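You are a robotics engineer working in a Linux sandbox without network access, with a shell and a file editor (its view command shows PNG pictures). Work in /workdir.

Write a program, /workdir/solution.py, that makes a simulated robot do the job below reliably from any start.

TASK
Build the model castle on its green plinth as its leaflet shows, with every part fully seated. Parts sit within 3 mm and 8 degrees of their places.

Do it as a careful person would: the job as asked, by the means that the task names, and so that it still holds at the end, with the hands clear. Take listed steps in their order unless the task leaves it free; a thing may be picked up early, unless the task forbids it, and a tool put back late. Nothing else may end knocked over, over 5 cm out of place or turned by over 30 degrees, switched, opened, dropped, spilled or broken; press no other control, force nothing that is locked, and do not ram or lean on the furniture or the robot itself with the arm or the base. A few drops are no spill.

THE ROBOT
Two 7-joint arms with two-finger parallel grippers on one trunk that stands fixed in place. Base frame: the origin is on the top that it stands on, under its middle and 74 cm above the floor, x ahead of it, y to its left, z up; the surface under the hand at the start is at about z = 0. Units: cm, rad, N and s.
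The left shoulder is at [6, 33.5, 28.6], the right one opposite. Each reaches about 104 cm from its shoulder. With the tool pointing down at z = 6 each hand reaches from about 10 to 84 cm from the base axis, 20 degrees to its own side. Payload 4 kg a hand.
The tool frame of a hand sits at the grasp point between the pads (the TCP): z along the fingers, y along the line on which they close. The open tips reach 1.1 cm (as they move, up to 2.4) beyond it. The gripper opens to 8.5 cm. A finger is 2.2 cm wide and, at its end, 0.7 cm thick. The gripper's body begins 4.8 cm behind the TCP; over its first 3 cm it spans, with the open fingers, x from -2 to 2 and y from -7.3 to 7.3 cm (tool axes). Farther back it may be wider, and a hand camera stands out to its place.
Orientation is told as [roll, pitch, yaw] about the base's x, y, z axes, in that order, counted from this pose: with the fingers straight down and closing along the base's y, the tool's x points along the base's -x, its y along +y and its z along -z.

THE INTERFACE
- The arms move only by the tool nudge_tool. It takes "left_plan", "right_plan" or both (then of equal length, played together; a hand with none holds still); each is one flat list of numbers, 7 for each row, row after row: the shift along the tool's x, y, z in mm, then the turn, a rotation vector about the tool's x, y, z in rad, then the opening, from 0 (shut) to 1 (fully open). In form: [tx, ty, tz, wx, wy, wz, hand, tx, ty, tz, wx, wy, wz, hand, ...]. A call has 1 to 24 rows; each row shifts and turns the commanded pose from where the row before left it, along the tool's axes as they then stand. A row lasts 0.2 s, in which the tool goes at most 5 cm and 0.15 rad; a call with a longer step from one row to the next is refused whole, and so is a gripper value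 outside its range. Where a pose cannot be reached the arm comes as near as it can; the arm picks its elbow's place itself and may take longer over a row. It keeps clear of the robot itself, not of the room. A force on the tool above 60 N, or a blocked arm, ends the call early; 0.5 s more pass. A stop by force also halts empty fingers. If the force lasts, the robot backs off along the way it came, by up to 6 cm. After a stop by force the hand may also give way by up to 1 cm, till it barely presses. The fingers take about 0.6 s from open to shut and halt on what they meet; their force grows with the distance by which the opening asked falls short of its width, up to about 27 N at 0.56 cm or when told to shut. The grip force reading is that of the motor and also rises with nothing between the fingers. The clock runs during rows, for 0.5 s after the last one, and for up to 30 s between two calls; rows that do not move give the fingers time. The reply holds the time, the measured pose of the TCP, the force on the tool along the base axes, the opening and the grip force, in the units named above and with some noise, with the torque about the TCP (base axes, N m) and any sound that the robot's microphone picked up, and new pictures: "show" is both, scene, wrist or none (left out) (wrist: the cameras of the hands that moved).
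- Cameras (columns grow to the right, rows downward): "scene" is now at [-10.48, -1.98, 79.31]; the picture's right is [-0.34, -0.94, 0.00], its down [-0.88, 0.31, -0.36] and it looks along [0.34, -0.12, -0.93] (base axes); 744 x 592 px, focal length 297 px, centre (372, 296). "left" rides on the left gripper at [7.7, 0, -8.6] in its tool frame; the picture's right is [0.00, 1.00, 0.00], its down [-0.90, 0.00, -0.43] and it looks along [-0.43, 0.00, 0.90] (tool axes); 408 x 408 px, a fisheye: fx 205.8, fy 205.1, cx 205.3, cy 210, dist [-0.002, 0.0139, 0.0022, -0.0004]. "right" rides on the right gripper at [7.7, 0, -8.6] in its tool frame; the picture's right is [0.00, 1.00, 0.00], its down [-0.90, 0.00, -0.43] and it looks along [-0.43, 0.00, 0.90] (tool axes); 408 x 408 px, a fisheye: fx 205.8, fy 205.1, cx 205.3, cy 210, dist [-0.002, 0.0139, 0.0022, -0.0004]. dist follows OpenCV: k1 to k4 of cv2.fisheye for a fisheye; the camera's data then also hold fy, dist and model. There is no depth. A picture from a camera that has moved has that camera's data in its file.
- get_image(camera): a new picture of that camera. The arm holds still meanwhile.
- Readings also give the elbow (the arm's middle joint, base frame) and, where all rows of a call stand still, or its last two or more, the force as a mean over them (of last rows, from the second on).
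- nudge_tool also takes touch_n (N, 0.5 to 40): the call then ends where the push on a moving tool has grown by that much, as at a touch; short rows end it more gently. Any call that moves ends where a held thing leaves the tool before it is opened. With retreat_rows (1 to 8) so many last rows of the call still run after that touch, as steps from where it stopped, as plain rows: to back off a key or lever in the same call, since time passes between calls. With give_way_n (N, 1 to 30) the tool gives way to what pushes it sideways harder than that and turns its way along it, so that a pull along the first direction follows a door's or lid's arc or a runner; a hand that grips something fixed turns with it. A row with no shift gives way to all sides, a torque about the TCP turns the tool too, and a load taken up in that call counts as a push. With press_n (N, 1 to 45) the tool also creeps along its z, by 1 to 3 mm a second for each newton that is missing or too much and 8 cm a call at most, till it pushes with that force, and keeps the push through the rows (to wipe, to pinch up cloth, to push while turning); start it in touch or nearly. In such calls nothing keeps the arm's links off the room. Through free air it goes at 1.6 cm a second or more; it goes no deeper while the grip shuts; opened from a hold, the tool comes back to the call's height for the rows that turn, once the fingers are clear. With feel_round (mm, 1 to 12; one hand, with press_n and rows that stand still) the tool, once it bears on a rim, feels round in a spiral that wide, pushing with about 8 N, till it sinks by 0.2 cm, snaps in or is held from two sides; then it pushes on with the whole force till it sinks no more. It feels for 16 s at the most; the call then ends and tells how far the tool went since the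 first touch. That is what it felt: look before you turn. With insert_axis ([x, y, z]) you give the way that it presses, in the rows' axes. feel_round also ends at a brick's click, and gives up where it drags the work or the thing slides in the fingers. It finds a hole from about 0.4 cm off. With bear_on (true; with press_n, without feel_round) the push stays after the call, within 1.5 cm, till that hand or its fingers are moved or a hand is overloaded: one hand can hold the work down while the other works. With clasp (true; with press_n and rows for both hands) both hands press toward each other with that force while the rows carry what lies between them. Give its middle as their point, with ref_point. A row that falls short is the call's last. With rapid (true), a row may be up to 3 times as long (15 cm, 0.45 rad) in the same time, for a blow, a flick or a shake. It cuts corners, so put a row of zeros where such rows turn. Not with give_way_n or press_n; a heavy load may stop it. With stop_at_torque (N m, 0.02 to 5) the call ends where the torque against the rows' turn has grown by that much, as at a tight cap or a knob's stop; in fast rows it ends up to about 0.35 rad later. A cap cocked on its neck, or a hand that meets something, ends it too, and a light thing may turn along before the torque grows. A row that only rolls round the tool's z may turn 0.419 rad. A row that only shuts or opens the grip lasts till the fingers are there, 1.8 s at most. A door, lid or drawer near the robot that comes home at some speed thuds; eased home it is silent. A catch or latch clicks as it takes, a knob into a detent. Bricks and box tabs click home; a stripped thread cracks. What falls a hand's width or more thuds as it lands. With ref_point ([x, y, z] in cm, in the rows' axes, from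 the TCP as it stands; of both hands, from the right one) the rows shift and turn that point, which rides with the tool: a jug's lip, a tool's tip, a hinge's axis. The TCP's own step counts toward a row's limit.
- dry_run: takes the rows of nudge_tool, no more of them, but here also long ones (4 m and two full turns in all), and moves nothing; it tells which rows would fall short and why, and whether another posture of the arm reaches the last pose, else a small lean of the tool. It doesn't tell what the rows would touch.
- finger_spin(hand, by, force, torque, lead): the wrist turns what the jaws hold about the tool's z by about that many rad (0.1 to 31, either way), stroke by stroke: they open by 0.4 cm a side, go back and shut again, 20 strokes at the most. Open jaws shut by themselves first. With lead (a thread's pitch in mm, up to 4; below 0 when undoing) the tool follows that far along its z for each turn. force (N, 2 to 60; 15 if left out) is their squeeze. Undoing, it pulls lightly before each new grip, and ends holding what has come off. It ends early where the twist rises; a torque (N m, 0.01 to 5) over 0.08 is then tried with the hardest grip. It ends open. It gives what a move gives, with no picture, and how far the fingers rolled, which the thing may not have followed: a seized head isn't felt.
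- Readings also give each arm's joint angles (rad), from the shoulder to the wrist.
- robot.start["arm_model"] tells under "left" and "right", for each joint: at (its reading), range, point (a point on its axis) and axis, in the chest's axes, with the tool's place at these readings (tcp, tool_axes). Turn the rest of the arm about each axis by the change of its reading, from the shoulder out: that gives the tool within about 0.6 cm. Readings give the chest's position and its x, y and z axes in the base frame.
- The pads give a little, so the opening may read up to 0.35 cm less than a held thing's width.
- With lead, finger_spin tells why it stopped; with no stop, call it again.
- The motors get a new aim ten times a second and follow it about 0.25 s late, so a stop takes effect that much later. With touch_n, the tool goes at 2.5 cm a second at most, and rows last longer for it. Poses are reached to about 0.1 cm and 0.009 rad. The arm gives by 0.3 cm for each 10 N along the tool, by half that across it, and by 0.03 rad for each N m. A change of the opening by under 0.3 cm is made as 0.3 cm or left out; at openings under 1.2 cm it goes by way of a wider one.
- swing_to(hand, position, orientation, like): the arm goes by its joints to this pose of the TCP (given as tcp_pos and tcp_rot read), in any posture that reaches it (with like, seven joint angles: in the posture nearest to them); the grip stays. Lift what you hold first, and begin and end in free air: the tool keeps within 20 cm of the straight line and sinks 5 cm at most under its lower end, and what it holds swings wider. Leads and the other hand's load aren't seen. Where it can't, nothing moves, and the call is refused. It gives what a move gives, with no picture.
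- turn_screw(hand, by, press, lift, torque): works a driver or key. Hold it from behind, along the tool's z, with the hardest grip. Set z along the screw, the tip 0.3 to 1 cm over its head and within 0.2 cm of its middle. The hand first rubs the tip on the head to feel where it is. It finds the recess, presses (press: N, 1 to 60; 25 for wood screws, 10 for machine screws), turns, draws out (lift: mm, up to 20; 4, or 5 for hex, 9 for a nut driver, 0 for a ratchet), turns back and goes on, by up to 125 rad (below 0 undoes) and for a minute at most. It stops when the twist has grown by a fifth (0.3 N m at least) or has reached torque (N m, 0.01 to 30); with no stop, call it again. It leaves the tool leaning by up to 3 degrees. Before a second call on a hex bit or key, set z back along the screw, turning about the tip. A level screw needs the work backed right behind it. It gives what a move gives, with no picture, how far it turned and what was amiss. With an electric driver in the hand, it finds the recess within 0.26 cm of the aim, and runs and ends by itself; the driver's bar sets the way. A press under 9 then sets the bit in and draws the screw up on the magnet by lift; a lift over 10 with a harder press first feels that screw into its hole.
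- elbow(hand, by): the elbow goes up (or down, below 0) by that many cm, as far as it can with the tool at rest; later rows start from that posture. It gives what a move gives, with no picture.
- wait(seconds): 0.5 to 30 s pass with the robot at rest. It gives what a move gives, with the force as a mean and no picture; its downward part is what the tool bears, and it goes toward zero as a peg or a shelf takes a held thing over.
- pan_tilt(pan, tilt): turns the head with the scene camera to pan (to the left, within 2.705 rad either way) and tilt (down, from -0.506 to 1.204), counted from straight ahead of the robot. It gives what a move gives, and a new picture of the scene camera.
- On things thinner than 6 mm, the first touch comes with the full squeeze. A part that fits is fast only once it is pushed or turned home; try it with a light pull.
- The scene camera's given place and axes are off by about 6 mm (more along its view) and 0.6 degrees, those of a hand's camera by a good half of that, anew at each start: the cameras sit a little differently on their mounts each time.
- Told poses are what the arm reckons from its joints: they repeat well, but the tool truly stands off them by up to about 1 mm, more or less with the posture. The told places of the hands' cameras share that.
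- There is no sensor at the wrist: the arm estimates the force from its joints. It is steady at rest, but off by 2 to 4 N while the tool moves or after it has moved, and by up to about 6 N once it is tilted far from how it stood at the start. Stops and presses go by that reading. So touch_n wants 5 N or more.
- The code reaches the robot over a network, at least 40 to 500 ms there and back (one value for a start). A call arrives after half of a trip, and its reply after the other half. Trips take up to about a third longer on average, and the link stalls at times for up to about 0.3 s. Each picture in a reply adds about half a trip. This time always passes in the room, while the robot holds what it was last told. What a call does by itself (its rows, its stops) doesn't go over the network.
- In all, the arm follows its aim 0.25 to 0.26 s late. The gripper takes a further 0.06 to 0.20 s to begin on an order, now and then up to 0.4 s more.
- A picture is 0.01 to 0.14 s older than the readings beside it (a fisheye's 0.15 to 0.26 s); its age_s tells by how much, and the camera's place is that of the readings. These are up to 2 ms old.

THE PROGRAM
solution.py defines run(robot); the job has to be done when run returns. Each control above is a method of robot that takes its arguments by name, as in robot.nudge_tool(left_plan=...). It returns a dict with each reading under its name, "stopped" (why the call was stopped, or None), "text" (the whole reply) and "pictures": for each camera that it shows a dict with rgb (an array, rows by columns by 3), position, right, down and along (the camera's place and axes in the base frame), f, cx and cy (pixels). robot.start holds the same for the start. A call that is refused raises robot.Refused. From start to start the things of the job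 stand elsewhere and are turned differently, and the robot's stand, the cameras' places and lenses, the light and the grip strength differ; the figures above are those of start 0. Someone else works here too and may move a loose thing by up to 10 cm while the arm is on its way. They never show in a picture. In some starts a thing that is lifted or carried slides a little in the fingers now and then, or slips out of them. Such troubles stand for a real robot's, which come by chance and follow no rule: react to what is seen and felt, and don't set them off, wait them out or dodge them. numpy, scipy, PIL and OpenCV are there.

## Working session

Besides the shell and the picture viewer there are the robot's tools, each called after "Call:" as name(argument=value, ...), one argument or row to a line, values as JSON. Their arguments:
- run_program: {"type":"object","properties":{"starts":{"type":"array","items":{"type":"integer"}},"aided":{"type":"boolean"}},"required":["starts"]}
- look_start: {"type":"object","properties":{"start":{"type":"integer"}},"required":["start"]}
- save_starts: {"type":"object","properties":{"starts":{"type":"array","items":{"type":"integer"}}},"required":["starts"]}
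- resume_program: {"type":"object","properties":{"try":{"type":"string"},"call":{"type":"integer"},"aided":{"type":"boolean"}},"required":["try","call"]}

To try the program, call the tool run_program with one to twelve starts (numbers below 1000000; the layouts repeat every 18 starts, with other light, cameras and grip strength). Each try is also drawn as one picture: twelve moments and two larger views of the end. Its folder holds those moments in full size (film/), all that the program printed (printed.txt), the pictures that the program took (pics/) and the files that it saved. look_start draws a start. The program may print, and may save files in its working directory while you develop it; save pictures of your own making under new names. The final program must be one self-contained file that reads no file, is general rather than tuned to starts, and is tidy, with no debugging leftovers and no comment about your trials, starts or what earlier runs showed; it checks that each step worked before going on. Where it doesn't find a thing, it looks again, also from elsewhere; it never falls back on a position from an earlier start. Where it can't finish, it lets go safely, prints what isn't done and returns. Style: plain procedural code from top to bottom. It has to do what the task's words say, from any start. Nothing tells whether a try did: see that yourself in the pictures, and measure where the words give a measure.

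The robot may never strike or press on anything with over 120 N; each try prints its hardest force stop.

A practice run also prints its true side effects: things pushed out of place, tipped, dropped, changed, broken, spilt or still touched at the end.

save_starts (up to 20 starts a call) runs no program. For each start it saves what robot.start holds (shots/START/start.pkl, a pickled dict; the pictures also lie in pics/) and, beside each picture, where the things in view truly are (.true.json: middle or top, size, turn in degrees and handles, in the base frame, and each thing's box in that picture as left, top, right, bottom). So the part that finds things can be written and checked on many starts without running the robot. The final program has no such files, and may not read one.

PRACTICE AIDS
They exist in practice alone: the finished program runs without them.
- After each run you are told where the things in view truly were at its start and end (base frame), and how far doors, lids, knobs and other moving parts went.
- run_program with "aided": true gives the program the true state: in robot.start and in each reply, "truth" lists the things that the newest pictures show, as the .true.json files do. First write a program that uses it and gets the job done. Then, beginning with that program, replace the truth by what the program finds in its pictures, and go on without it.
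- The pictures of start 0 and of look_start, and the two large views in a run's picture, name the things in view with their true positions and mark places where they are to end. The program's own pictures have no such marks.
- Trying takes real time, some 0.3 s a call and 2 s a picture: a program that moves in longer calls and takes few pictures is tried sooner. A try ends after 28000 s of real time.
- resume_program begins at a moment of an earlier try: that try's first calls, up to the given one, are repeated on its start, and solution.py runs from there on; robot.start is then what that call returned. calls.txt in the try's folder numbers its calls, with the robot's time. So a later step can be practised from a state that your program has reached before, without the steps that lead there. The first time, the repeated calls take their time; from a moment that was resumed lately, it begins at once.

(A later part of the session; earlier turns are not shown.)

```bash
cd /workdir; cat src/20_edges.py src/30_finding.py
```

```text
# ---------------------------------------------------------------- fitting shapes to pictures

def make_view(picture, camera):
    """A picture with its camera's told pose."""
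    told = frame(picture["right"], picture["down"], picture["along"], picture["position"])
    told[:3, :3] = Rotation.from_matrix(told[:3, :3]).as_matrix()
    return Record(rgb=np.asarray(picture["rgb"]), told=told, camera=camera, dist=picture.get("dist"),
                  focal=np.array([picture["f"], picture.get("fy", picture["f"])]),
                  centre=np.array([picture["cx"], picture["cy"]]), blockers=[],
                  smooth=cv2.GaussianBlur(np.asarray(picture["rgb"], np.float32), (0, 0), 0.6))


def camera_pose(view):
    return view.told @ S.mount[view.camera]


def project(view, points):
    local = apply(inv(camera_pose(view)), points)
    if view.dist is None:
        return local[..., :2] / np.maximum(local[..., 2:], 1e-3) * view.focal + view.centre
    off = np.hypot(local[..., 0], local[..., 1]) + 1e-9
    angle = np.arctan2(off, local[..., 2])
    bent = angle * np.polyval([*view.dist[::-1], 1], np.minimum(angle, 1.6) ** 2)
    return local[..., :2] * (bent / off)[..., None] * view.focal + view.centre


def sample(image, pixels):
    """The image's values at pixels, which may lie between its own."""
    flat = pixels.reshape(-1, 2).astype(np.float32)
    rows = np.resize(flat, (len(flat) // 1024 + 1, 1024, 2))
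    values = cv2.remap(image, rows, None, cv2.INTER_LINEAR, borderMode=cv2.BORDER_REPLICATE)
    return values.reshape(-1, *image.shape[2:])[:len(flat)].reshape(pixels.shape[:-1] + image.shape[2:])


def in_picture(view, pixels, margin=4):
    size = np.array(view.rgb.shape[1::-1])
    within = ((pixels > margin) & (pixels < size - margin)).all(-1)
    return within if view.dist is None else within & (norm(pixels - view.centre) < 226 - margin)


def crossing(box, points, eye):
    """Where the lines from points to the eye enter and leave a box, as shares of their length."""
    way = eye - points
    reach = (box.T[:, None] - points) / np.where(abs(way) < 1e-9, 1e-9, way)
    return np.maximum(reach.min(0).max(-1), 0), np.minimum(reach.max(0).min(-1), 1)


def behind(shape, points, eye):
    """Which points (in the shape's frame) the shape hides from the eye."""
    enter, leave = crossing(shape.bounds, points, eye)
    hidden = enter < leave
    if hidden.any():
        start, way = points[hidden], eye - points[hidden]
        count = int(((leave - enter)[hidden] * norm(way)).max() / 0.15) + 2
        shares = np.linspace(enter[hidden], leave[hidden], count)[..., None]
        cells = ((start + way * shares - shape.bounds[:, 0]) / VOXEL + 1).astype(int)
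        cells = np.clip(cells, 0, np.array(shape.voxels.shape) - 1)
        hidden[hidden] = shape.voxels[cells[..., 0], cells[..., 1], cells[..., 2]].any(0)
    return hidden


def outline(shape, eye):
    """The edges and round sides that an eye (in the shape's frame) sees: points and directions."""
    points, along, out = shape.edges
    if len(shape.sides):
        z, radius, slope = np.tile(shape.sides, (2, 1)).T
        cosine = (radius + slope * (eye[2] - z)) / (np.hypot(*eye[:2]) + 1e-9)
        angle = np.arctan2(eye[1], eye[0]) + np.arccos(np.clip(cosine, -1, 1)) * np.repeat([1, -1], len(z) // 2)
        radial = np.c_[np.cos(angle), np.sin(angle), 0 * angle]
        rim = abs(cosine) < 1
        points = np.vstack([points, (radial * radius[:, None] + UP * z[:, None])[rim]])
        along = np.vstack([along, unit(radial * slope[:, None] + UP)[rim]])
        out = np.vstack([out, unit(radial - UP * slope[:, None])[rim]])
    seen = ~behind(shape, points + 0.11 * out, eye)
    return points[seen], along[seen], out[seen]


def unblocked(view, points, others=()):
    """Which points the view shows, in spite of the hands and of other things (shape, pose)."""
    eye = camera_pose(view)[:3, 3]
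    clear = in_picture(view, project(view, points))
    for boxes, pose in view.blockers:
        local, local_eye = apply(inv(pose), points), apply(inv(pose), eye)
        for box in boxes:
            enter, leave = crossing(box, local, local_eye)
            clear &= enter >= leave
    for shape, pose in others:
        clear[clear] = ~behind(shape, apply(inv(pose), points[clear]), apply(inv(pose), eye))
    return clear


def seen_edges(view, shape, pose, others=()):
    points, along, out = outline(shape, apply(inv(pose), camera_pose(view)[:3, 3]))
    clear = unblocked(view, apply(pose, points + 0.11 * out), others)
    return points[clear], along[clear], out[clear]


def match_edges(view, pose, edges, reach):
    """Looks across each edge for the picture's nearest strong edge, up to reach pixels away.

    Gives the points, how each moves across its edge in the picture when it moves in space
    (pixels per cm), the offset of what was found (pixels) and the weight of that find.
    """
    points = apply(pose, edges[0])
    pixels = project(view, points)
    rates = np.stack([project(view, points + axis) - pixels for axis in np.eye(3) * 0.01], 1) * 100
    along = np.einsum("ni,nij->nj", edges[1] @ pose[:3, :3].T, rates)
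    length, along = norm(along), unit(along)
    across = along[:, ::-1] * (1, -1)
    offsets = np.arange(-reach - 1, reach + 1.1, 0.5)
    spots = pixels[:, None] + across[:, None] * offsets[:, None]
    profile = sum(sample(view.smooth, spots + along[:, None] * k) for k in (-1, 0, 1)) / 3
    slope = norm(profile[:, 2:] - profile[:, :-2]) / (norm(profile[:, 1:-1]) + 90)
    left, middle, right = slope[:, :-2], slope[:, 1:-1], slope[:, 2:]
    places = offsets[2:-2] + 0.25 * (right - left) / np.maximum(2 * middle - left - right, 1e-6)
    merit = ((middle > left) & (middle >= right)) * middle / (middle + 0.03) / (1 + (offsets[2:-2] / reach * 1.5) ** 2)
    best = np.arange(len(points)), merit.argmax(1)
    weight = (merit[best] > 0) * middle[best] ** 2 / (middle[best] ** 2 + 0.02 ** 2) * np.minimum(length / 8, 1)
    return points, np.einsum("nij,nj->ni", rates, across), np.where(weight > 0, places[best], 0), weight


def twist_rows(points, rates, origin):
    return np.hstack([rates, np.cross(points - origin, rates)])


def robust(offsets, scale):
    return 1 / (1 + (offsets / scale) ** 2) ** 2


def solve(rows, offsets, weights, spread, pull, scale):
    """A robust least-squares step; spread and pull are the prior's widths and where its middle lies."""
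    step = np.zeros(rows.shape[1])
    for k in range(4):
        weighted = rows.T * weights * robust(offsets - rows @ step, scale * (1 if k else 2))
        stiffness = weighted @ rows + np.diag(np.asarray(spread) ** -2.0)
        step = np.linalg.solve(stiffness, weighted @ offsets + pull * np.asarray(spread) ** -2.0)
    return step, stiffness


def fit_pose(shape, pose, views, spread, reaches, others=(), prior=None, axes=np.eye(3)):
    """Fits a shape's pose to the edges in views.

    spread is how far it may shift and turn from the prior along the axes (columns). The result's
    support is the share of its edges that the pictures confirm.
    """
    prior = pose if prior is None else prior
    both = np.kron(np.eye(2), axes)
    support, stiffness, edges = 0.0, np.eye(6), None
    for k, reach in enumerate(reaches):
        if k % 2 == 0:
            edges = [seen_edges(view, shape, pose, others) for view in views]
        found = [match_edges(view, pose, e, reach) for view, e in zip(views, edges) if len(e[0])]
        if not found:
            break
        points, rates, offsets, weights = (np.concatenate(a) for a in zip(*found))
        middle = apply(pose, shape.middle)
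        rows = twist_rows(points, rates, middle) @ both
        pull = np.r_[apply(prior, shape.middle) - middle, rotvec(prior @ inv(pose))] @ both
        step, stiffness = solve(rows, offsets, weights, spread, pull, max(reach / 3, 0.7))
        support = (weights * robust(offsets - rows @ step, 1.2)).sum() / (len(weights) + 10)
        step = both @ step
        pose = shift(*middle + step[:3]) @ turn(*step[3:]) @ shift(*-middle) @ pose
    return Record(pose=pose, support=support, error=np.sqrt(np.diag(np.linalg.inv(stiffness))))


def calibrate(views, reaches=(9, 9, 5, 5, 3, 2, 2)):
    """Finds the plinth's exact pose and how each camera really sits on its mount."""
    cameras = list(S.mount)
    spread = np.r_[3, 3, 0.03, 0.001, 0.001, 0.1, np.tile([0.3, 0.3, 0.5, 0.008, 0.008, 0.008], len(cameras)),
                   np.tile([0.04] * 3 + [0.001] * 3, len(views))]
    for reach in reaches:
        rows, offsets, weights = [], [], []
        for k, view in enumerate(views):
            points, along, out = seen_edges(view, PLINTH, S.plinth)
            top = abs(points[:, 2]) < 0.01
            if top.sum() < 30:
                continue
            points, rates, offset, weight = match_edges(view, S.plinth, (points[top], along[top]), reach)
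            camera = camera_pose(view)
            by_camera = -twist_rows(apply(inv(camera), points), rates @ camera[:3, :3], 0)
            row = np.zeros((len(points), 1 + len(cameras) + len(views), 6))
            row[:, 0] = twist_rows(points, rates, S.plinth[:3, 3])
            row[:, 1 + cameras.index(view.camera)] = row[:, 1 + len(cameras) + k] = by_camera
            rows.append(row.reshape(len(points), -1)), offsets.append(offset), weights.append(weight)
        pull = np.zeros((1 + len(cameras) + len(views), 6))
        pull[0, 2:5] = PLINTH_TOP - S.plinth[2, 3], *swing(S.plinth[:3, 2], UP)[:2]
        pull[1:1 + len(cameras)] = [-np.r_[S.mount[c][:3, 3], rotvec(S.mount[c])] for c in cameras]
        rows, offsets, weights = np.vstack(rows), np.concatenate(offsets), np.concatenate(weights)
        step = solve(rows, offsets, weights, spread, pull.ravel(), max(reach / 3, 0.7))[0]
        support = np.average(robust(offsets - rows @ step, 1.2), weights=weights)
        step = step.reshape(-1, 6)
        S.plinth = shift(*step[0, :3]) @ turned(S.plinth, step[0, 3:])
        for camera, change in zip(cameras, step[1:]):
            S.mount[camera] = S.mount[camera] @ shift(*change[:3]) @ turn(*change[3:])
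    return support


# ---------------------------------------------------------------- finding the parts

CELL = 0.3
GOOD_RATING, LEAST_RATING = 0.58, 0.38
LEVELS = np.arange(0, 10.6, 0.45)
# Colours against that of the wooden board (warmth, greenness, lightness): their means and spreads.
COLOURS = {
    "grey": ((-0.46, -0.07, -0.05), (0.10, 0.022, 0.25)),
    "white": ((-0.35, -0.05, 0.25), (0.10, 0.02, 0.25)),
    "black": ((-0.23, -0.06, -0.95), (0.15, 0.03, 0.25)),
    "blue": ((-0.95, -0.11, -0.35), (0.25, 0.05, 0.4)),
    "red": ((0.25, -0.2, -0.3), (0.25, 0.05, 0.4)),
    "wood": ((0.02, 0.0, -0.15), (0.12, 0.025, 0.4)),
    "mat": ((-0.35, 0.03, -0.55), (0.12, 0.025, 0.4)),
    "green": ((-0.6, 0.4, -0.4), (0.25, 0.15, 0.4)),
}
PART_COLOURS = list(COLOURS)[:5]
# How much a part of each colour may look like each of them, in glare or shade.
LOOKS = np.array([(1, 0.6, 0.7, 0, 0), (0.6, 1, 0.5, 0, 0), (0.3, 0, 1, 0, 0), (0, 0, 0, 1, 0), (0, 0, 0, 0, 1.5)])


def tints(rgb):
    red, green, blue = np.moveaxis(np.log(np.asarray(rgb, np.float32) + 6), -1, 0)
    return np.stack([red - blue, green - (red + blue) / 2, (red + green + blue) / 3], -1)


def measure_wood(views):
    """Takes the board's colour in each camera as the reference for all colours."""
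    spots = (np.random.default_rng(0).random((600, 2)) - 0.5) * BOARD_SIZE + BOARD_MIDDLE
    spots = spots[(abs(spots) > PLINTH.bounds[:2, 1] + 2).any(1)]
    spots = apply(S.plinth, np.c_[spots, np.full(len(spots), BOARD_TOP - PLINTH_TOP)])
    for camera in {view.camera for view in views}:
        seen = [sample(v.smooth, project(v, spots))[unblocked(v, spots)] for v in views if v.camera == camera]
        S.wood[camera] = np.median(tints(np.vstack(seen)), 0)


def likeness(view, rgb):
    """How much each colour sample is like each of the parts' colours, from 0 to 1."""
    means, spreads = np.array(list(COLOURS.values()), np.float32).transpose(1, 0, 2)
    off = (tints(rgb)[..., None, :] - S.wood[view.camera] - means) / spreads
    odds = (1 + (off ** 2).sum(-1) / 6) ** -4
    return odds[..., :len(PART_COLOURS)] / (odds.sum(-1, keepdims=True) + 0.003)


def top_view(view, corner, size):
    """A view drawn on the table's plane: where it has edges (as doubled directions) and part colours."""
    xs, ys = (corner[k] + CELL * np.arange(size[k]) for k in (0, 1))
    spots = np.stack(np.meshgrid(xs, ys, 0.0), -1)[:, :, 0]
    image = sample(view.smooth, project(view, spots))
    dx, dy = (cv2.Sobel(image, -1, *d, scale=1 / 8) / (norm(image)[..., None] + 90) for d in ((1, 0), (0, 1)))
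    edges = np.stack([(dy * dy - dx * dx).sum(-1), -2 * (dx * dy).sum(-1)], -1)
    edges /= norm(edges)[..., None] + 0.02 ** 2
    clear = cv2.resize(np.float32(unblocked(view, spots[1::3, 1::3].reshape(-1, 3)).reshape(spots[1::3, 1::3].shape[:2])),
                       tuple(size)) > 0.99
    weight = np.float32(clear * (25 / np.maximum(norm(spots - camera_pose(view)[:3, 3]), 20)) ** 2)[..., None]
    return np.dstack([edges, likeness(view, image), np.ones_like(weight)]) * weight


def evidence(views, corner, size):
    """The mean of the top views at each of the heights: levels x rows x columns x channels."""
    total = np.zeros((len(LEVELS), size[1], size[0], 3 + len(PART_COLOURS)), np.float32)
    for view in views:
        eye = camera_pose(view)[:3, 3]
        plan = top_view(view, corner - 20 * CELL, size + 40)
        for level, z in zip(total, LEVELS):
            scale = eye[2] / max(eye[2] - z, 1)
            warp = np.c_[np.eye(2) * scale, (corner - eye[:2]) * (scale - 1) / CELL + 20]
            level += cv2.warpAffine(plan, warp, tuple(size), flags=cv2.INTER_LINEAR | cv2.WARP_INVERSE_MAP)
    return total[..., :-1] / (total[..., -1:] + 0.2)


def resting(shape, rest, yaw):
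    """The pose of a shape that rests at height 0 with its middle over the origin."""
    pose = turn(z=yaw) @ rest @ shift(*-shape.middle)
    return shift(z=-apply(pose, shape.skin)[:, 2].min()) @ pose


def faces_up(shape, pose):
    """Points just under the faces of a shape that are seen from above, one for each cell of the table."""
    points = (np.argwhere(shape.voxels) - 0.5) * VOXEL + shape.bounds[:, 0]
    points = points[np.argsort(-apply(pose, points)[:, 2])]
    points = points[np.unique(np.round(apply(pose, points)[:, :2] / CELL) @ (1, 1000), return_index=True)[1]]
    deeper = points - 0.7 * pose[2, :3]
    return np.where(inside(shape.solids, deeper)[:, None], deeper, points)


def templates(shape):
    """For each way to rest and each yaw: the pose, and where the evidence should show the shape."""
    for rest in shape.rests:
        pose = resting(shape, rest, 0)
        eyes = apply(inv(pose), [(11, 11, 30), (-11, 11, 30), (11, -11, 30), (-11, -11, 30)])
        points, along, _ = (np.vstack(a) for a in zip(*[outline(shape, eye) for eye in eyes]))
        level = abs(along @ pose[2, :3]) < 0.5
        points, along, tops = points[level], along[level], faces_up(shape, pose)
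        pick = np.random.default_rng(0)
        some, few = pick.permutation(len(points))[:70], pick.permutation(len(tops))[:25]
        around = apply(pose, pick.choice(tops, 2000)) + pick.normal(size=(2000, 3)) * (1, 1, 0)
        gap = cKDTree(apply(pose, shape.skin)[:, :2]).query(around[:, :2])[0]
        around = around[(gap > 0.5) & (gap < 1.2)][:30]
        span = 2 * np.pi / (shape.turns if abs(rest[2, 2]) > 0.99 else 1)
        count = 1 if span < 0.3 else int(span * norm(apply(pose, shape.skin)[:, :2]).max() / 0.5) + 1
        for yaw in np.arange(count) * span / count:
            turned_pose = turn(z=yaw) @ pose
            way = along[some] @ turned_pose[:3, :3].T
            yield Record(pose=turned_pose, rest=rest, edges=apply(turned_pose, points[some]),
                         angles=np.arctan2(way[:, 1], way[:, 0]), tops=apply(turned_pose, tops[few]), around=apply(turn(z=yaw), around),
                         length=len(points) / 4 * 0.3, area=len(tops) * CELL ** 2)


def open_ground(spots):
    """Which spots on the table are free of the robot and the leaflet."""
    u, v, _ = apply(inv(S.leaflet), spots * (1, 1, 0)).T
    near_robot = cKDTree(S.robot_points[S.robot_points[:, 2] < 4, :2]).query(spots[:, :2])[0] < 1
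    return ~near_robot & ((abs(u) > LEAFLET.bounds[0, 1]) | (v < 0))


def footings(spots):
    """How a part may stand at the spots: flat, or leaning off an edge of the board.

    Gives the lean and the spots that it may hold for, at the height of the part's underside.
    """
    yield np.eye(4), spots + UP * ground(spots)[:, None]
    local = apply(inv(S.plinth), spots)[:, :2] - BOARD_MIDDLE
    for out in np.array([(1, 0), (-1, 0), (0, 1), (0, -1)]):
        beyond = local @ out - abs(out @ BOARD_SIZE) / 2
        astride = (beyond > -0.3) & (beyond < 2.7) & (abs(local) < BOARD_SIZE / 2 + 2.7).all(1)
        yield turn(*0.28 * np.cross(UP, S.plinth[:3, :2] @ out)), spots[astride] + UP * 0.6


def evidence_table(views, corner, size):
    """A function that looks up the evidence in a stretch of the table, and the spots there that show colour.

    Channels 0 to 11 are edges by direction; the parts' colours follow.
    """
    volume = evidence(views, corner, np.int32(np.array(size) / CELL))
    mixes = [(np.cos(a), np.sin(a), *0 * LOOKS[0]) for a in np.arange(12) * np.pi / 6] + [(0, 0, *row) for row in LOOKS]
    table = np.array([np.pad(np.int8(np.rint(volume @ np.float32(mix) * 80)), ((8, 8), (40, 40), (40, 40))) for mix in mixes])
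    strides = np.array(table.strides[::-1]) // table.itemsize
    pitch, origin = np.array([CELL, CELL, LEVELS[1]]), np.array([*corner - 40 * CELL, -8 * LEVELS[1]])

    def lookup(points, channel, spots):
        steps = np.int32(np.round(points / pitch)) @ strides[:3] + channel * strides[3]
        cells = np.int32(np.round((spots - origin) / pitch)) @ strides[:3]
        return table.ravel().take(steps[:, None] + cells, mode="clip").sum(0, np.int16) / (80 * len(steps))

    rows, columns = np.nonzero(ndimage.maximum_filter(volume[:17, ..., 2:].sum(-1).max(0), 5) > 0.4)
    spots = np.c_[corner + np.c_[columns, rows] * CELL, np.zeros(len(rows))]
    return lookup, spots[open_ground(spots)]


def candidates(name, lookup, spots, count):
    """Rough poses for a part: where the evidence fits its templates best."""
    shape, peaks = SHAPES[name], []
    colour = 12 + PART_COLOURS.index(shape.colour)
    for lean, places in footings(spots):
        for template in shape.templates:
            tops = lookup(apply(lean, template.tops), colour, places)
            likely = tops > min(0.3, 0.7 * tops.max(initial=0))
            where = places[likely]
            contrast = tops[likely] - lookup(apply(lean, template.around), colour, where)
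            edges = lookup(apply(lean, template.edges), np.int32(np.round(template.angles / np.pi * 12)) % 12, where)
            scores = edges * template.length ** 0.25 + 1.2 * contrast * template.area ** 0.1
            peaks += [(scores[k], where[k], lean, template) for k in np.argsort(-scores)[:25]]
    kept = []
    for score, spot, lean, template in sorted(peaks, key=lambda peak: -peak[0]):
        near = [c for c in kept if norm(c.spot - spot) < 3.5]
        pose = shift(*spot) @ lean @ template.pose
        if len(near) < 4 and not any(c.pose[:3, 2] @ pose[:3, 2] > (0.97 if pose[2, 2] > 0.9 else 0.4) for c in near):
            kept.append(Record(name=name, shape=shape, spot=spot, pose=pose))
            if len(kept) == count:
                break
    return kept


def nearest_views(views, point, count):
    """The views that show a point best."""
    clear = [v for v in views if unblocked(v, point + np.array([2 * UP, -2 * UP])).all()]
    return sorted(clear, key=lambda view: norm(camera_pose(view)[:3, 3] - point))[:count]


def centre(part):
    return apply(part.pose, part.shape.middle)


def hovering(shape, pose):
    """How far a shape is above the table or the board; below 0 in it."""
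    points = apply(pose, shape.skin)
    return (points[:, 2] - ground(points)).min()


def settled(shape, pose):
    """The pose near this one in which a shape rests on the table, the board or both."""
    for _ in range(2):
        points = apply(pose, shape.skin)
        pivot, gaps = np.array([*apply(pose, shape.middle)[:2], points[:, 2].max()]), points[:, 2] - ground(points)
        x, y = (points - pivot)[gaps < gaps.min() + 1.2, :2].T
        lift, *lean = linprog([1, 0, 0], -np.c_[np.ones(len(x)), y, -x], gaps[gaps < gaps.min() + 1.2],
                              bounds=[(None, None), (-0.25, 0.25), (-0.25, 0.25)]).x
        pose = shift(*pivot + lift * UP) @ turn(*lean) @ shift(*-pivot) @ pose
    return pose


def distance(shape, pose, other):
    """How far apart two poses of a shape are, at the most."""
    points = shape.skin[::10]
    return norm(apply(pose, points) - apply(other, points)).max()


def oddness(shape, pose):
    """How much speaks against a pose: not touching the ground, or not being upright."""
    return 0.3 * max(abs(hovering(shape, pose)) - 0.25, 0) + 0.03 * (pose[2, 2] < 0.7)


def best_fit(part, starts, views, others=()):
    """Fits a part from several poses, as they are and as they would settle, and keeps the best."""
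    at_rest = [settled(part.shape, start) for start in starts]
    starts = at_rest + [a for a, b in zip(starts, at_rest) if norm(a[:3, 2] - b[:3, 2]) > 0.08]
    fits = [fit_pose(part.shape, start, views, (0.4, 0.4, 0.15, 0.06, 0.06, 0.2), (5, 4, 3, 2), others) for start in starts]
    best = max(fits, key=lambda fit: fit.support - oddness(part.shape, fit.pose))
    part.pose, part.support = best.pose, best.support


def coloured(shape, pose, views, others=()):
    """The share of a shape's picture in the views that has its colour."""
    points = apply(pose, shape.middle + (shape.skin[::5] - shape.middle) * 0.9)
    shares = [likeness(view, sample(view.smooth, project(view, points)))[unblocked(view, points, others)] for view in views]
    return (np.vstack([np.zeros((1, len(LOOKS))), *shares]) @ LOOKS[PART_COLOURS.index(shape.colour)]).mean()


def rate(part, views, others=()):
    """Rates a fitted part by its edges, its colour and its footing."""
    part.rating = part.support + 0.3 * coloured(part.shape, part.pose, views, others) - oddness(part.shape, part.pose)


def examine(part, views):
    views = nearest_views(views, centre(part), 7)
    best_fit(part, [part.pose], views)
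    rate(part, views)
    return part


def covers(part, points, margin):
    """Which points lie over or under a part, or within a margin of that."""
    return cKDTree(apply(part.pose, part.shape.skin)[:, :2]).query(points[:, :2])[0] < margin


def choose(pool, wanted):
    """The best rated candidates that don't overlap, as many of each name as are wanted at most."""
    rows = [[c.name == name for c in pool] for name in wanted]
    limits = list(wanted.values())
    for k, a in enumerate(pool):
        for b in pool[:k]:
            if norm(centre(a) - centre(b)) < 15 and max(covers(p, apply(q.pose, q.shape.skin[::7]), 0.25).mean()
                                                        for p, q in ((a, b), (b, a))) > 0.25:
                rows.append([c is a or c is b for c in pool])
                limits.append(1)
    gains = [(c.rating - 0.3) * len(c.shape.skin) ** 0.2 for c in pool]
    best = milp(-np.array(gains), constraints=LinearConstraint(np.array(rows, float), ub=limits),
                integrality=1, bounds=(0, 1)).x
    return [c for c, chosen in zip(pool, best) if chosen > 0.5]


def polish(part, views, others=()):
    """Tries the part turned over, and a little shifted and turned, and keeps what the views support best."""
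    views, middle = nearest_views(views, centre(part), 7), centre(part)
    about = shift(*part.shape.middle)
    starts = [part.pose @ about @ flip @ inv(about) for flip in (UPRIGHT, ON_HEAD, turn(y=np.pi))]
    if part.shape.turns == 1:
        starts = [start @ turn(z=k * np.pi / 4) for start in starts[:2] for k in range(8)]
    best_fit(part, starts, views, others)
    if part.support < 0.42:
        nudges = np.vstack([np.zeros(3), np.random.default_rng(0).normal(size=(8, 3)) * (0.3, 0.3, 0.1)])
        best_fit(part, [shift(*middle + (x, y, 0)) @ turn(z=yaw) @ shift(*-middle) @ part.pose for x, y, yaw in nudges],
                 views, others)
    rate(part, views, others)


def find_parts(wanted, views, corner, size, known=()):
    """The parts in a stretch of the table, apart from the known ones; wanted tells how many of each name."""
    lookup, spots = evidence_table(views, corner, size)
    for part in known:
        spots = spots[~covers(part, spots, 0.8)]
    pool, chosen = [], []
    for _ in range(2):
        for name, count in wanted.items():
            free = spots
            for part in chosen:
                if part.rating > GOOD_RATING:
                    free = free[~covers(part, free, 1.0)]
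            if sum(part.name == name and part.rating > GOOD_RATING for part in chosen) < count:
                pool += [examine(c, views) for c in candidates(name, lookup, free, 4 + 3 * count)]
        pool = [c for c in pool if c.rating > 0.3]
        chosen = choose(pool, wanted) if pool else []
    for part in chosen:
        polish(part, views)
    return chosen
```

```bash
cd /workdir; cat src/40_arm.py src/50_looking.py
```

```text
# ---------------------------------------------------------------- the arms and what they must miss

FULL_OPENING = 8.5
ARM_RADIUS = 5.0
JOINT_MARGIN = 0.08
CORNERS = np.array(list(product((0, 1), repeat=3)))
BOX_EDGES = np.array([p for p in product(np.linspace(0, 1, 8), repeat=3) if sum(c in (0, 1) for c in p) >= 2])
HAND_POINTS = np.array([(9, 0, -12), (9, 0, -8), (0, 6, -6), (0, -6, -6), (0, 4, 1), (0, -4, 1)])
HOME_JOINTS = np.array([0.55, 0.15, 0.0, 1.85, 0.0, 1.14, 0.0])  # elbow up, tool down, roll in mid-range
PARKED_JOINTS = np.array([0.0, -0.25, 0.0, 1.2, 0.0, 1.7, 0.0])  # high over the other arm's way


def arm_pose(hand, joints):
    """The tool's pose, and a point and the axis of each joint."""
    model, pose = S.arm_model[hand], shift(*S.chest)
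    points, axes = [], []
    for axis, point, at, angle in zip(model["axis"], model["point"], model["at"], joints):
        points.append(pose[:3, :3] @ point + pose[:3, 3])
        axes.append(pose[:3, :3] @ axis)
        step = turn(*axis * (angle - at))
        step[:3, 3] = point - step[:3, :3] @ point
        pose = pose @ step
    return pose @ frame(*model["tool_axes"], model["tcp"]), np.array(points), np.array(axes)


def follow(hand, joints, path):
    """The postures in which the arm follows a path of tool poses; None where it cannot."""
    low, high = S.arm_model[hand]["range"].T
    low, high = np.minimum(low + JOINT_MARGIN, joints - 0.01), np.maximum(high - JOINT_MARGIN, joints + 0.01)
    low[3] = min(0.3, joints[3] - 0.01)
    postures = []
    for goal in path:
        for _ in range(6):
            pose, points, axes = arm_pose(hand, joints)
            spin = cv2.Rodrigues(goal[:3, :3] @ pose[:3, :3].T)[0].ravel()
            error = np.r_[(goal[:3, 3] - pose[:3, 3]) / 30, spin]
            if norm(error) < 0.004:
                break
            rates = np.vstack([np.cross(axes, pose[:3, 3] - points).T / 30, axes.T])
            joints = joints + rates.T @ np.linalg.solve(rates @ rates.T + 1e-3 * np.eye(6), error)
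        if norm(error) > 0.01 or (joints < low).any() or (joints > high).any():
            return None
        postures.append(Record(joints=joints, pose=goal, points=points))
    return postures


def tip_reach(width):
    """How far the finger tips stand beyond the TCP at an opening."""
    return np.sqrt(5.715 ** 2 - (width / 2 - 0.49) ** 2) - 3.25


def hand_boxes(width, wider=None):
    """The hand as boxes (x, y and z ranges, tool frame); the fingers sweep from width to wider."""
    wider = wider or width
    near, far, tip, short = width / 2, wider / 2, tip_reach(width), tip_reach(wider)
    finger = [[(-1.1, 1.1), (near, far + 0.7), (short - 3.75, tip)],
              [(-0.8, 0.8), (near + 0.7, far + 1.35), (short - 3.75, tip - 0.55)],
              [(-1.5, 1.5), (near + 0.1, far + 3.1), (-4.8, tip - 3.95)],
              [(-1.0, 1.0), (near + 1.0, min(far + 5.0, 7.3)), (-4.8, tip - 5.7)]]
    mirrored = [[x, (-y[1], -y[0]), z] for x, y, z in finger]
    body = [[(-2.0, 2.0), (-6.2 - far / 4, 6.2 + far / 4), (-9.3, -4.8)],
            [(-3.8, 3.8), (-4.0, 4.0), (-20.0, -7.5)],
            [(3.8, 10.0), (-2.2, 2.2), (-13.5, -7.5)]]
    return np.array(finger + mirrored + body)


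def box_points(boxes, step):
    """Points on the faces of boxes."""
    points = []
    for box in boxes:
        grid = np.stack(np.meshgrid(*[np.linspace(a, b, int((b - a) / step) + 2) for a, b in box]), -1)
        grid = grid.reshape(-1, 3)
        points.append(grid[((grid == box[:, 0]) | (grid == box[:, 1])).any(1)])
    return np.vstack(points)


def box_gap(boxes, pose, points):
    """The least distance from the points to boxes that ride with a pose; below 0 inside."""
    local = apply(inv(pose), points)
    local = local[((local > boxes[:, :, 0].min(0) - 3) & (local < boxes[:, :, 1].max(0) + 3)).all(1)]
    if not len(local):
        return 3.0
    out = np.maximum(boxes[:, None, :, 0] - local, local - boxes[:, None, :, 1])
    return (norm(np.maximum(out, 0)) + np.minimum(out.max(2), 0)).min()


def ground(points):
    """The height of the table, the board or the plinth under points."""
    local = apply(inv(S.plinth), points)[..., :2]
    return np.select([(abs(local) < PLINTH.bounds[:2, 1]).all(-1), (abs(local - BOARD_MIDDLE) < BOARD_SIZE / 2).all(-1)],
                     [PLINTH_TOP, BOARD_TOP])


def ground_gap(boxes, pose):
    """How far boxes that ride with a pose stay above the table and the board."""
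    points = apply(pose, (boxes[:, None, :, 0] + BOX_EDGES * np.diff(boxes)[:, None, :, 0]).reshape(-1, 3))
    return (points[:, 2] - ground(points)).min()


def link_balls(points, pose):
    """Middles of the balls that stand for upper arm, forearm and wrist."""
    ends = [points[1], points[3], points[5], apply(pose, [0, 0, -19])]
    return np.vstack([np.linspace(a, b, n)[1:] for a, b, n in zip(ends, ends[1:], (12, 9, 4))])


def arm_points(hand, posture=None, bare=False):
    """Points on an arm, its hand and what that holds."""
    if posture is None:
        posture = Record(pose=tool(hand), points=arm_pose(hand, joints_of(hand))[1])
    around = unit(np.vstack([CORNERS - 0.5, np.eye(3), -np.eye(3)])) * ARM_RADIUS
    links = (link_balls(posture.points, posture.pose)[:, None] + around).reshape(-1, 3)
    points = [links, apply(posture.pose, box_points(hand_boxes(opening(hand)), 0.7))]
    if S.held[hand] and not bare:
        points.append(apply(posture.pose @ S.held[hand].in_hand, S.held[hand].shape.skin))
    return np.vstack(points)


def robot_points():
    """Points on the trunk and on the columns under the shoulders."""
    angles = np.linspace(0, 2 * np.pi, 30, endpoint=False)
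    ring = np.c_[np.cos(angles), np.sin(angles), 0 * angles]
    points = [ring * (4.8 if z < 20 else 5.9) + (6, y, z) for y in (-33, 33) for z in np.arange(0, 35, 1.0)]
    points += [ring * 4.6 + (0, 0, z) for z in np.arange(0, 6, 1.0)]
    points += [ring * 2.2 + (-z / 6, 0, z) for z in np.arange(6, 80, 2.0)]
    return np.vstack(points + [box_points(np.array([[(-12, 8.5), (-2.6, 2.6), (5, 10.5)]]), 1.0)])


def room_points(without=()):
    """Points on everything that stands on the table."""
    things = [p for p in S.parts + S.holders if p.pose is not None and not any(p is q for q in (*without, *S.held.values()))]
    clamps = box_points(np.array([[(-12.4, 12.4), (-8.4, 8.4), (-0.7, -0.6)]]), 1.0)
    plinth = apply(S.plinth, np.vstack([PLINTH.skin[PLINTH.skin[:, 2] > -0.5], clamps]))
    leaflet = apply(S.leaflet, LEAFLET.skin)
    stand = [leaflet[abs(LEAFLET.skin[:, 0]) > 20.7] * (1, 1, share) for share in np.arange(0, 1, 0.1)]
    return np.vstack([S.robot_points, plinth, leaflet, *stand, *[apply(p.pose, p.shape.skin) for p in things]])


def wall_gap(points):
    """How far points stay from the shelf, and inside the table's right and far edges, where walls rise."""
    u, v, _ = apply(inv(S.plinth), points).T
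    shelf = np.hypot(np.maximum(SHELF_FRONT - v, 0), np.maximum(SHELF_UNDERSIDE - points[:, 2], 0))
    return min(TABLE_SIZE[0] / 2 - u.max(), TABLE_SIZE[1] / 2 - v.max(), shelf.min())


def links_gap(postures, tree):
    balls = np.vstack([link_balls(p.points, p.pose) for p in postures])
    own_shoulder = norm(balls - postures[0].points[1]) < 13
    return min(tree.query(balls[~own_shoulder])[0].min(), wall_gap(balls), balls[:, 2].min() - 2) - ARM_RADIUS


def links_clear(postures, tree, start=None):
    """Whether an arm keeps a margin in its postures; at first no more than it has at the start."""
    first = min(links_gap([start], tree) - 0.1, 0.5) if start else 0.5
    return links_gap(postures[:3], tree) > first and links_gap(postures[3:] or postures[-1:], tree) > 0.5


def load_boxes(hand):
    """What a hand holds as a box in that thing's frame, and that frame in the tool's."""
    held = S.held[hand]
    return (held.shape.bounds[None], held.in_hand) if held else None


def path_clear(poses, boxes, load, points, margin):
    """Whether hand and load keep a margin; at first no more than they begin with."""
    def gap(pose):
        gaps = [box_gap(boxes, pose, points), ground_gap(boxes, pose), wall_gap(apply(pose, HAND_POINTS)) - 2]
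        if load:
            gaps += [box_gap(load[0], pose @ load[1], points), ground_gap(load[0], pose @ load[1])]
        return min(gaps)

    start = min(gap(poses[0]), margin) - 0.05
    for k, (a, b) in enumerate(zip(poses, poses[1:])):
        need = start if k < 2 else margin
        if min(gap(b), gap(shift(*(a[:3, 3] - b[:3, 3]) / 2) @ b)) < need:
            return False
    return True


# ---------------------------------------------------------------- moving

def line(start, goal, extra_turns=0, step=4.0):
    """Poses along a straight move; the roll about the tool's z may go the long way round."""
    lean = swing(start[:3, 2], goal[:3, 2])
    rest = inv(turn(*lean) @ start) @ goal
    roll = np.arctan2(rest[1, 0], rest[0, 0]) + 2 * np.pi * extra_turns
    way = goal[:3, 3] - start[:3, 3]
    count = max(1, int(np.ceil(max(norm(way) / step, np.hypot(norm(lean), roll) / 0.135))))
    return [shift(*way * s) @ turned(start, lean * s) @ turn(z=roll * s) for s in np.arange(1, count + 1) / count]


def upright(pose, position):
    """The tool set straight down at a position, with the roll that it has in a pose."""
    return shift(*position - pose[:3, 3]) @ turned(pose, swing(pose[:3, 2], -UP))


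def routes(hand, start, goal):
    """Ways from one pose in free air to another, the plain ones first."""
    a, b, hub = start[:3, 3], goal[:3, 3], home(hand).pose[:3, 3]
    over = [[p + UP * max(z - p[2], 0) for p in (a, b)] for z in (20, 27, 35)]
    plans = [([], [])]
    plans += [([shift(*p - a) @ start], [shift(*q - b) @ goal]) for p, q in over]
    plans += [([upright(start, hub)], [upright(goal, hub)])]
    plans += [([shift(*p - a) @ start, upright(start, hub)], [upright(goal, hub), shift(*q - b) @ goal])
              for p, q in over[::2]]
    for before, after in plans:
        stops = [start, *before, *after, goal]
        for extra in (0, 1, -1):
            path = []
            for k, (p, q) in enumerate(zip(stops, stops[1:])):
                if not np.allclose(p, q) or k == len(before):
                    path += line(p, q, extra if k == len(before) else 0)
            yield path


def posture_at(hand, joints):
    pose, points, _ = arm_pose(hand, joints)
    return Record(joints=joints, pose=pose, points=points)


def home(hand):
    return posture_at(hand, HOME_JOINTS)


def reach(hand, goal, tree=None, then=()):
    """The posture in which an arm that sets out from home has its tool at the goal and can go on, or None."""
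    start = home(hand)
    for extra in (0, 1, -1):
        way = line(start.pose, goal, extra)[::-3][::-1]
        postures = follow(hand, start.joints, [*way, *then])
        if postures:
            return postures[len(way) - 1] if tree is None or links_clear(postures[len(way) - 1:], tree) else None
    return None


def obstacles(hand, without=()):
    """Points on all that an arm has to miss."""
    return np.vstack([room_points(without), arm_points(OTHER[hand])])


def find_route(hand, goal, then=(), margin=1.5, tidy=True):
    """A clear path to the goal from which the arm can go on through the poses of then."""
    points = obstacles(hand)
    tree, now = cKDTree(points), posture_at(hand, joints_of(hand))
    now.pose = S.command[hand]
    boxes = hand_boxes(opening(hand))
    for path in routes(hand, now.pose, goal):
        postures = follow(hand, now.joints, [*path, *then])
        if not postures or tidy and abs(postures[-1].joints[2]) > 1.2 or not links_clear(postures, tree, now):
            continue
        if path_clear([now.pose, *path], boxes, load_boxes(hand), points, margin):
            return path
    return None


def tool(hand):
    """The measured pose of a tool."""
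    pose = shift(*S.reading[hand + "_tcp_pos"])
    pose[:3, :3] = Rotation.from_euler("xyz", S.reading[hand + "_tcp_rot"]).as_matrix()
    return pose @ turn(y=np.pi)


def joints_of(hand):
    return np.array(S.reading[hand + "_joint angles"], float)


def opening(hand):
    return min(S.reading[hand + "_grip_width"], FULL_OPENING)


def order(control, **arguments):
    """Calls one of the robot's controls and keeps the readings that it gives."""
    try:
        S.reading = getattr(S.robot, control)(**arguments)
    except S.robot.Refused as refusal:
        raise Trouble(f"{control} was refused: {refusal}") from None


def play(hand, path, width=None, **options):
    """Sends a path as rows; returns False if the robot ended it early."""
    if width is not None:
        S.grip[hand] = float(np.clip(width / FULL_OPENING, 0, 1))
    for first in range(0, len(path), 24):
        rows = []
        for pose in path[first:first + 24]:
            step = inv(S.command[hand]) @ pose
            rows += [*step[:3, 3] * 10, *rotvec(step), S.grip[hand]]
            S.command[hand] = pose
        order("nudge_tool", **{hand + "_plan": [round(float(v), 6) for v in rows]}, **options)
        ended = S.reading["stopped"] or "out of reach" in S.reading["text"]
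        lag = inv(S.command[hand]) @ tool(hand)
        share = 1 if ended or options or norm(lag[:3, 3]) > 0.25 else 0.5  # small lags are mostly play in the joints
        S.command[hand] = S.command[hand] @ shift(*lag[:3, 3] * share) @ turn(*rotvec(lag) * share)
        if ended:
            return False
    return True


def move(hand, goal, width=None, step=4.0):
    """A straight move that is expected to meet nothing."""
    if not play(hand, line(S.command[hand], goal, step=step), width):
        raise Trouble(f"the {hand} hand did not get there: {S.reading['stopped'] or 'out of reach'}")


def go_home(hand):
    """Brings an arm back to the posture that all plans start from."""
    goal, start = home(hand).pose, S.command[hand]
    for stop in (goal, upright(start, goal[:3, 3]), *[shift(z=max(z - start[2, 3], 0)) @ start for z in (30, 22)]):
        path = find_route(hand, stop, tidy=False)
        if path and play(hand, path):
            break
    if abs(joints_of(hand) - HOME_JOINTS).max() > 0.15:
        tree = cKDTree(obstacles(hand))
        if not links_clear([posture_at(hand, q) for q in np.linspace(joints_of(hand), HOME_JOINTS, 12)], tree):
            order("elbow", hand=hand, by=30)
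        angles = Rotation.from_matrix((goal @ turn(y=-np.pi))[:3, :3]).as_euler("xyz")
        dbg('swing', hand, joints_of(hand))
        order("swing_to", hand=hand, position=goal[:3, 3].tolist(), orientation=angles.tolist(), like=HOME_JOINTS.tolist())
        S.command[hand] = tool(hand)


def travel(hand, goal, then=(), margin=1.5):
    """Goes to a pose in free air, round whatever is in the way; a pose that it can't get to is noted."""
    path = find_route(hand, goal, then, margin)
    if path is None:
        go_home(hand)
        path = find_route(hand, goal, then, margin, tidy=False)
    if path is None or not play(hand, path):
        if path is None or not S.reading["stopped"]:
            S.dead_ends.append((hand, goal))
        raise Trouble(f"the {hand} hand did not get there: {path and S.reading['stopped'] or 'no way'}")


def dead_end(hand, pose):
    """Whether a hand has failed at about this pose before."""
    return any(hand == failed and norm(pose[:2, 3] - tried[:2, 3]) < 2.5 and norm(rotvec(inv(tried) @ pose)) < 0.2
               for failed, tried in S.dead_ends)


def set_fingers(hand, width):
    play(hand, [S.command[hand]], width)


def park(hand):
    """Takes a hand out of the other's way."""
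    goal = posture_at(hand, PARKED_JOINTS).pose
    if norm(tool(hand)[:3, 3] - goal[:3, 3]) > 2:
        travel(hand, goal)


# ---------------------------------------------------------------- looking

CLEAR_VIEW = 0.23  # from the tool's z to the middle of what a hand's camera sees beside the fingers
FIXED_BOXES = np.array([[(2, 10), (29, 37), (0, 33)], [(2, 10), (-37, -29), (0, 33)],
                        [(-12, 8.5), (-2.6, 2.6), (5, 10.5)], [(-4, 4), (-4, 4), (0, 5)]])


def arm_blockers(hand, own_camera):
    """An arm as boxes that block a camera's view."""
    boxes = hand_boxes(opening(hand))
    points = arm_pose(hand, joints_of(hand))[1]
    ends = [points[1], points[3], points[5], apply(tool(hand), [0, 0, -19])]
    links = [(np.array([[(-4.5, 4.5), (-4.5, 4.5), (-4, norm(b - a) + 4)]]), shift(*a) @ turn(*swing(UP, unit(b - a))))
             for a, b in zip(ends, ends[1:])]
    return [(boxes[:-2], tool(hand)), links[0]] if own_camera else [(boxes, tool(hand)), *links]


def photograph(camera):
    """A new view, which knows what of the robot stood in its way."""
    view = make_view(S.robot.get_image(camera=camera)["pictures"][camera], camera)
    view.blockers = [(FIXED_BOXES, np.eye(4))] + [b for hand in HANDS for b in arm_blockers(hand, hand == camera)]
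    return view


def overview(pans):
    """Views of the head camera."""
    views = []
    for pan in pans:
        order("pan_tilt", pan=pan, tilt=1.2)
        views.append(photograph("scene"))
    return views


def look_from(hand, eye, target, rolls=np.arange(12) * np.pi / 6):
    """Takes a hand's camera to eye, turned to target; gives its view, or None if it can't get there."""
    aim = turn(*swing(-UP, unit(target - eye)))
    goals = [aim @ pointing_down((0, 0, 0), roll) @ turn(y=CLEAR_VIEW) for roll in rolls]
    goals = [shift(*eye - apply(goal, S.camera_place[hand])) @ goal for goal in goals]
    points, boxes = obstacles(hand), hand_boxes(opening(hand))
    tree = cKDTree(points)
    for goal in sorted(goals, key=lambda goal: norm(rotvec(inv(S.command[hand]) @ goal))):
        if min(box_gap(boxes, goal, points), ground_gap(boxes, goal)) > 2.9 and reach(hand, goal, tree):
            path = find_route(hand, goal)
            if path and play(hand, path):
                return photograph(hand)
    return None


def find_plinth(views):
    """The plinth's rough pose: where its outline best fits the green in the views; None if nowhere."""
    spots = np.stack(np.meshgrid(np.arange(0, 70, 0.4), np.arange(-55, 55, 0.4), PLINTH_TOP, indexing="ij"), -1)
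    flat = spots.reshape(-1, 3)
    seen = np.array([unblocked(view, flat) for view in views])
    green = np.array([tints(sample(view.smooth, project(view, flat)))[:, 1] > 0.25 for view in views])
    votes = (((green - 0.5) * seen).sum(0) / (seen.sum(0) + 0.1)).reshape(spots.shape[:2])
    around = np.stack(np.meshgrid(*[np.arange(-42, 43) * 0.4] * 2, 0, indexing="ij"), -1)[:, :, 0]
    best = Record(score=0.3, pose=None)
    for yaw in np.arange(-0.6, 0.61, 0.03) - np.pi / 2:
        beyond = (abs(apply(turn(z=-yaw), around)[..., :2]) - PLINTH.bounds[:2, 1]).max(-1)
        pattern = np.where(beyond < 0, 1.0, np.where(beyond < 2, -1.0, 0.0))
        scores = cv2.filter2D(votes, -1, pattern).ravel() * 2 / abs(pattern).sum()
        if scores.max() > best.score:
            best = Record(score=scores.max(), pose=shift(*flat[scores.argmax()]) @ turn(z=yaw))
    return best.pose


def find_leaflet(views):
    """The leaflet's pose; it leans on its stand somewhere behind the board."""
    spread, from_head = (2, 2, 0.003, 0.01, 0.001, 0.05), [view for view in views if view.camera == "scene"]
    fits = [fit_pose(LEAFLET, S.plinth @ shift(u, v, -PLINTH_TOP) @ turn(x=-LEAFLET_LEAN), from_head, spread, (10, 10, 6, 4))
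            for u in np.arange(-9, 10, 3) for v in (20, 23, 26)]
    return fit_pose(LEAFLET, max(fits, key=lambda fit: fit.support).pose, views, spread, (12, 8, 5, 3)).pose


def on_table(u, v, z):
    """A point given along the plinth's right and back, and over the table."""
    return apply(S.plinth, (u, v, z - PLINTH_TOP))


def view_plinth(hand):
    """Views of the plinth from three sides."""
    views = [look_from(hand, on_table(7 * np.sin(roll), -6 * np.cos(roll), 23), S.plinth[:3, 3], (roll,))
             for roll in SIDE[hand] * np.array([0.3, 1.7, 3.1])]
    return [view for view in views if view]


def view_table(offset=0.0, height=26.0):
    """Views from a grid over the table, each from the hand that can get there."""
    across, back = np.arange(-49, 50, 14) + offset, np.arange(-24, 25, 12) + offset / 2
    spots = [on_table(u, v, 0) for k, u in enumerate(across) for v in back[::1 if k % 2 else -1]]
    views = []
    for hand, reach_over, slant in (("left", 0, 0), ("right", 30, 0), ("right", 0, 1), ("left", 30, 0), ("left", 0, 1)):
        park(OTHER[hand])
        for spot in [p for p in spots if SIDE[hand] * p[1] > -reach_over]:
            away = spot - (6, SIDE[hand] * 33, 0)
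            if slant and norm(away) > 25:
                continue
            eye = spot + UP * height + slant * 14 * unit(away + (8, 0, 0))
            view = look_from(hand, eye, spot)
            if view:
                views.append(view)
                spots = [p for p in spots if p is not spot]
    return views
```

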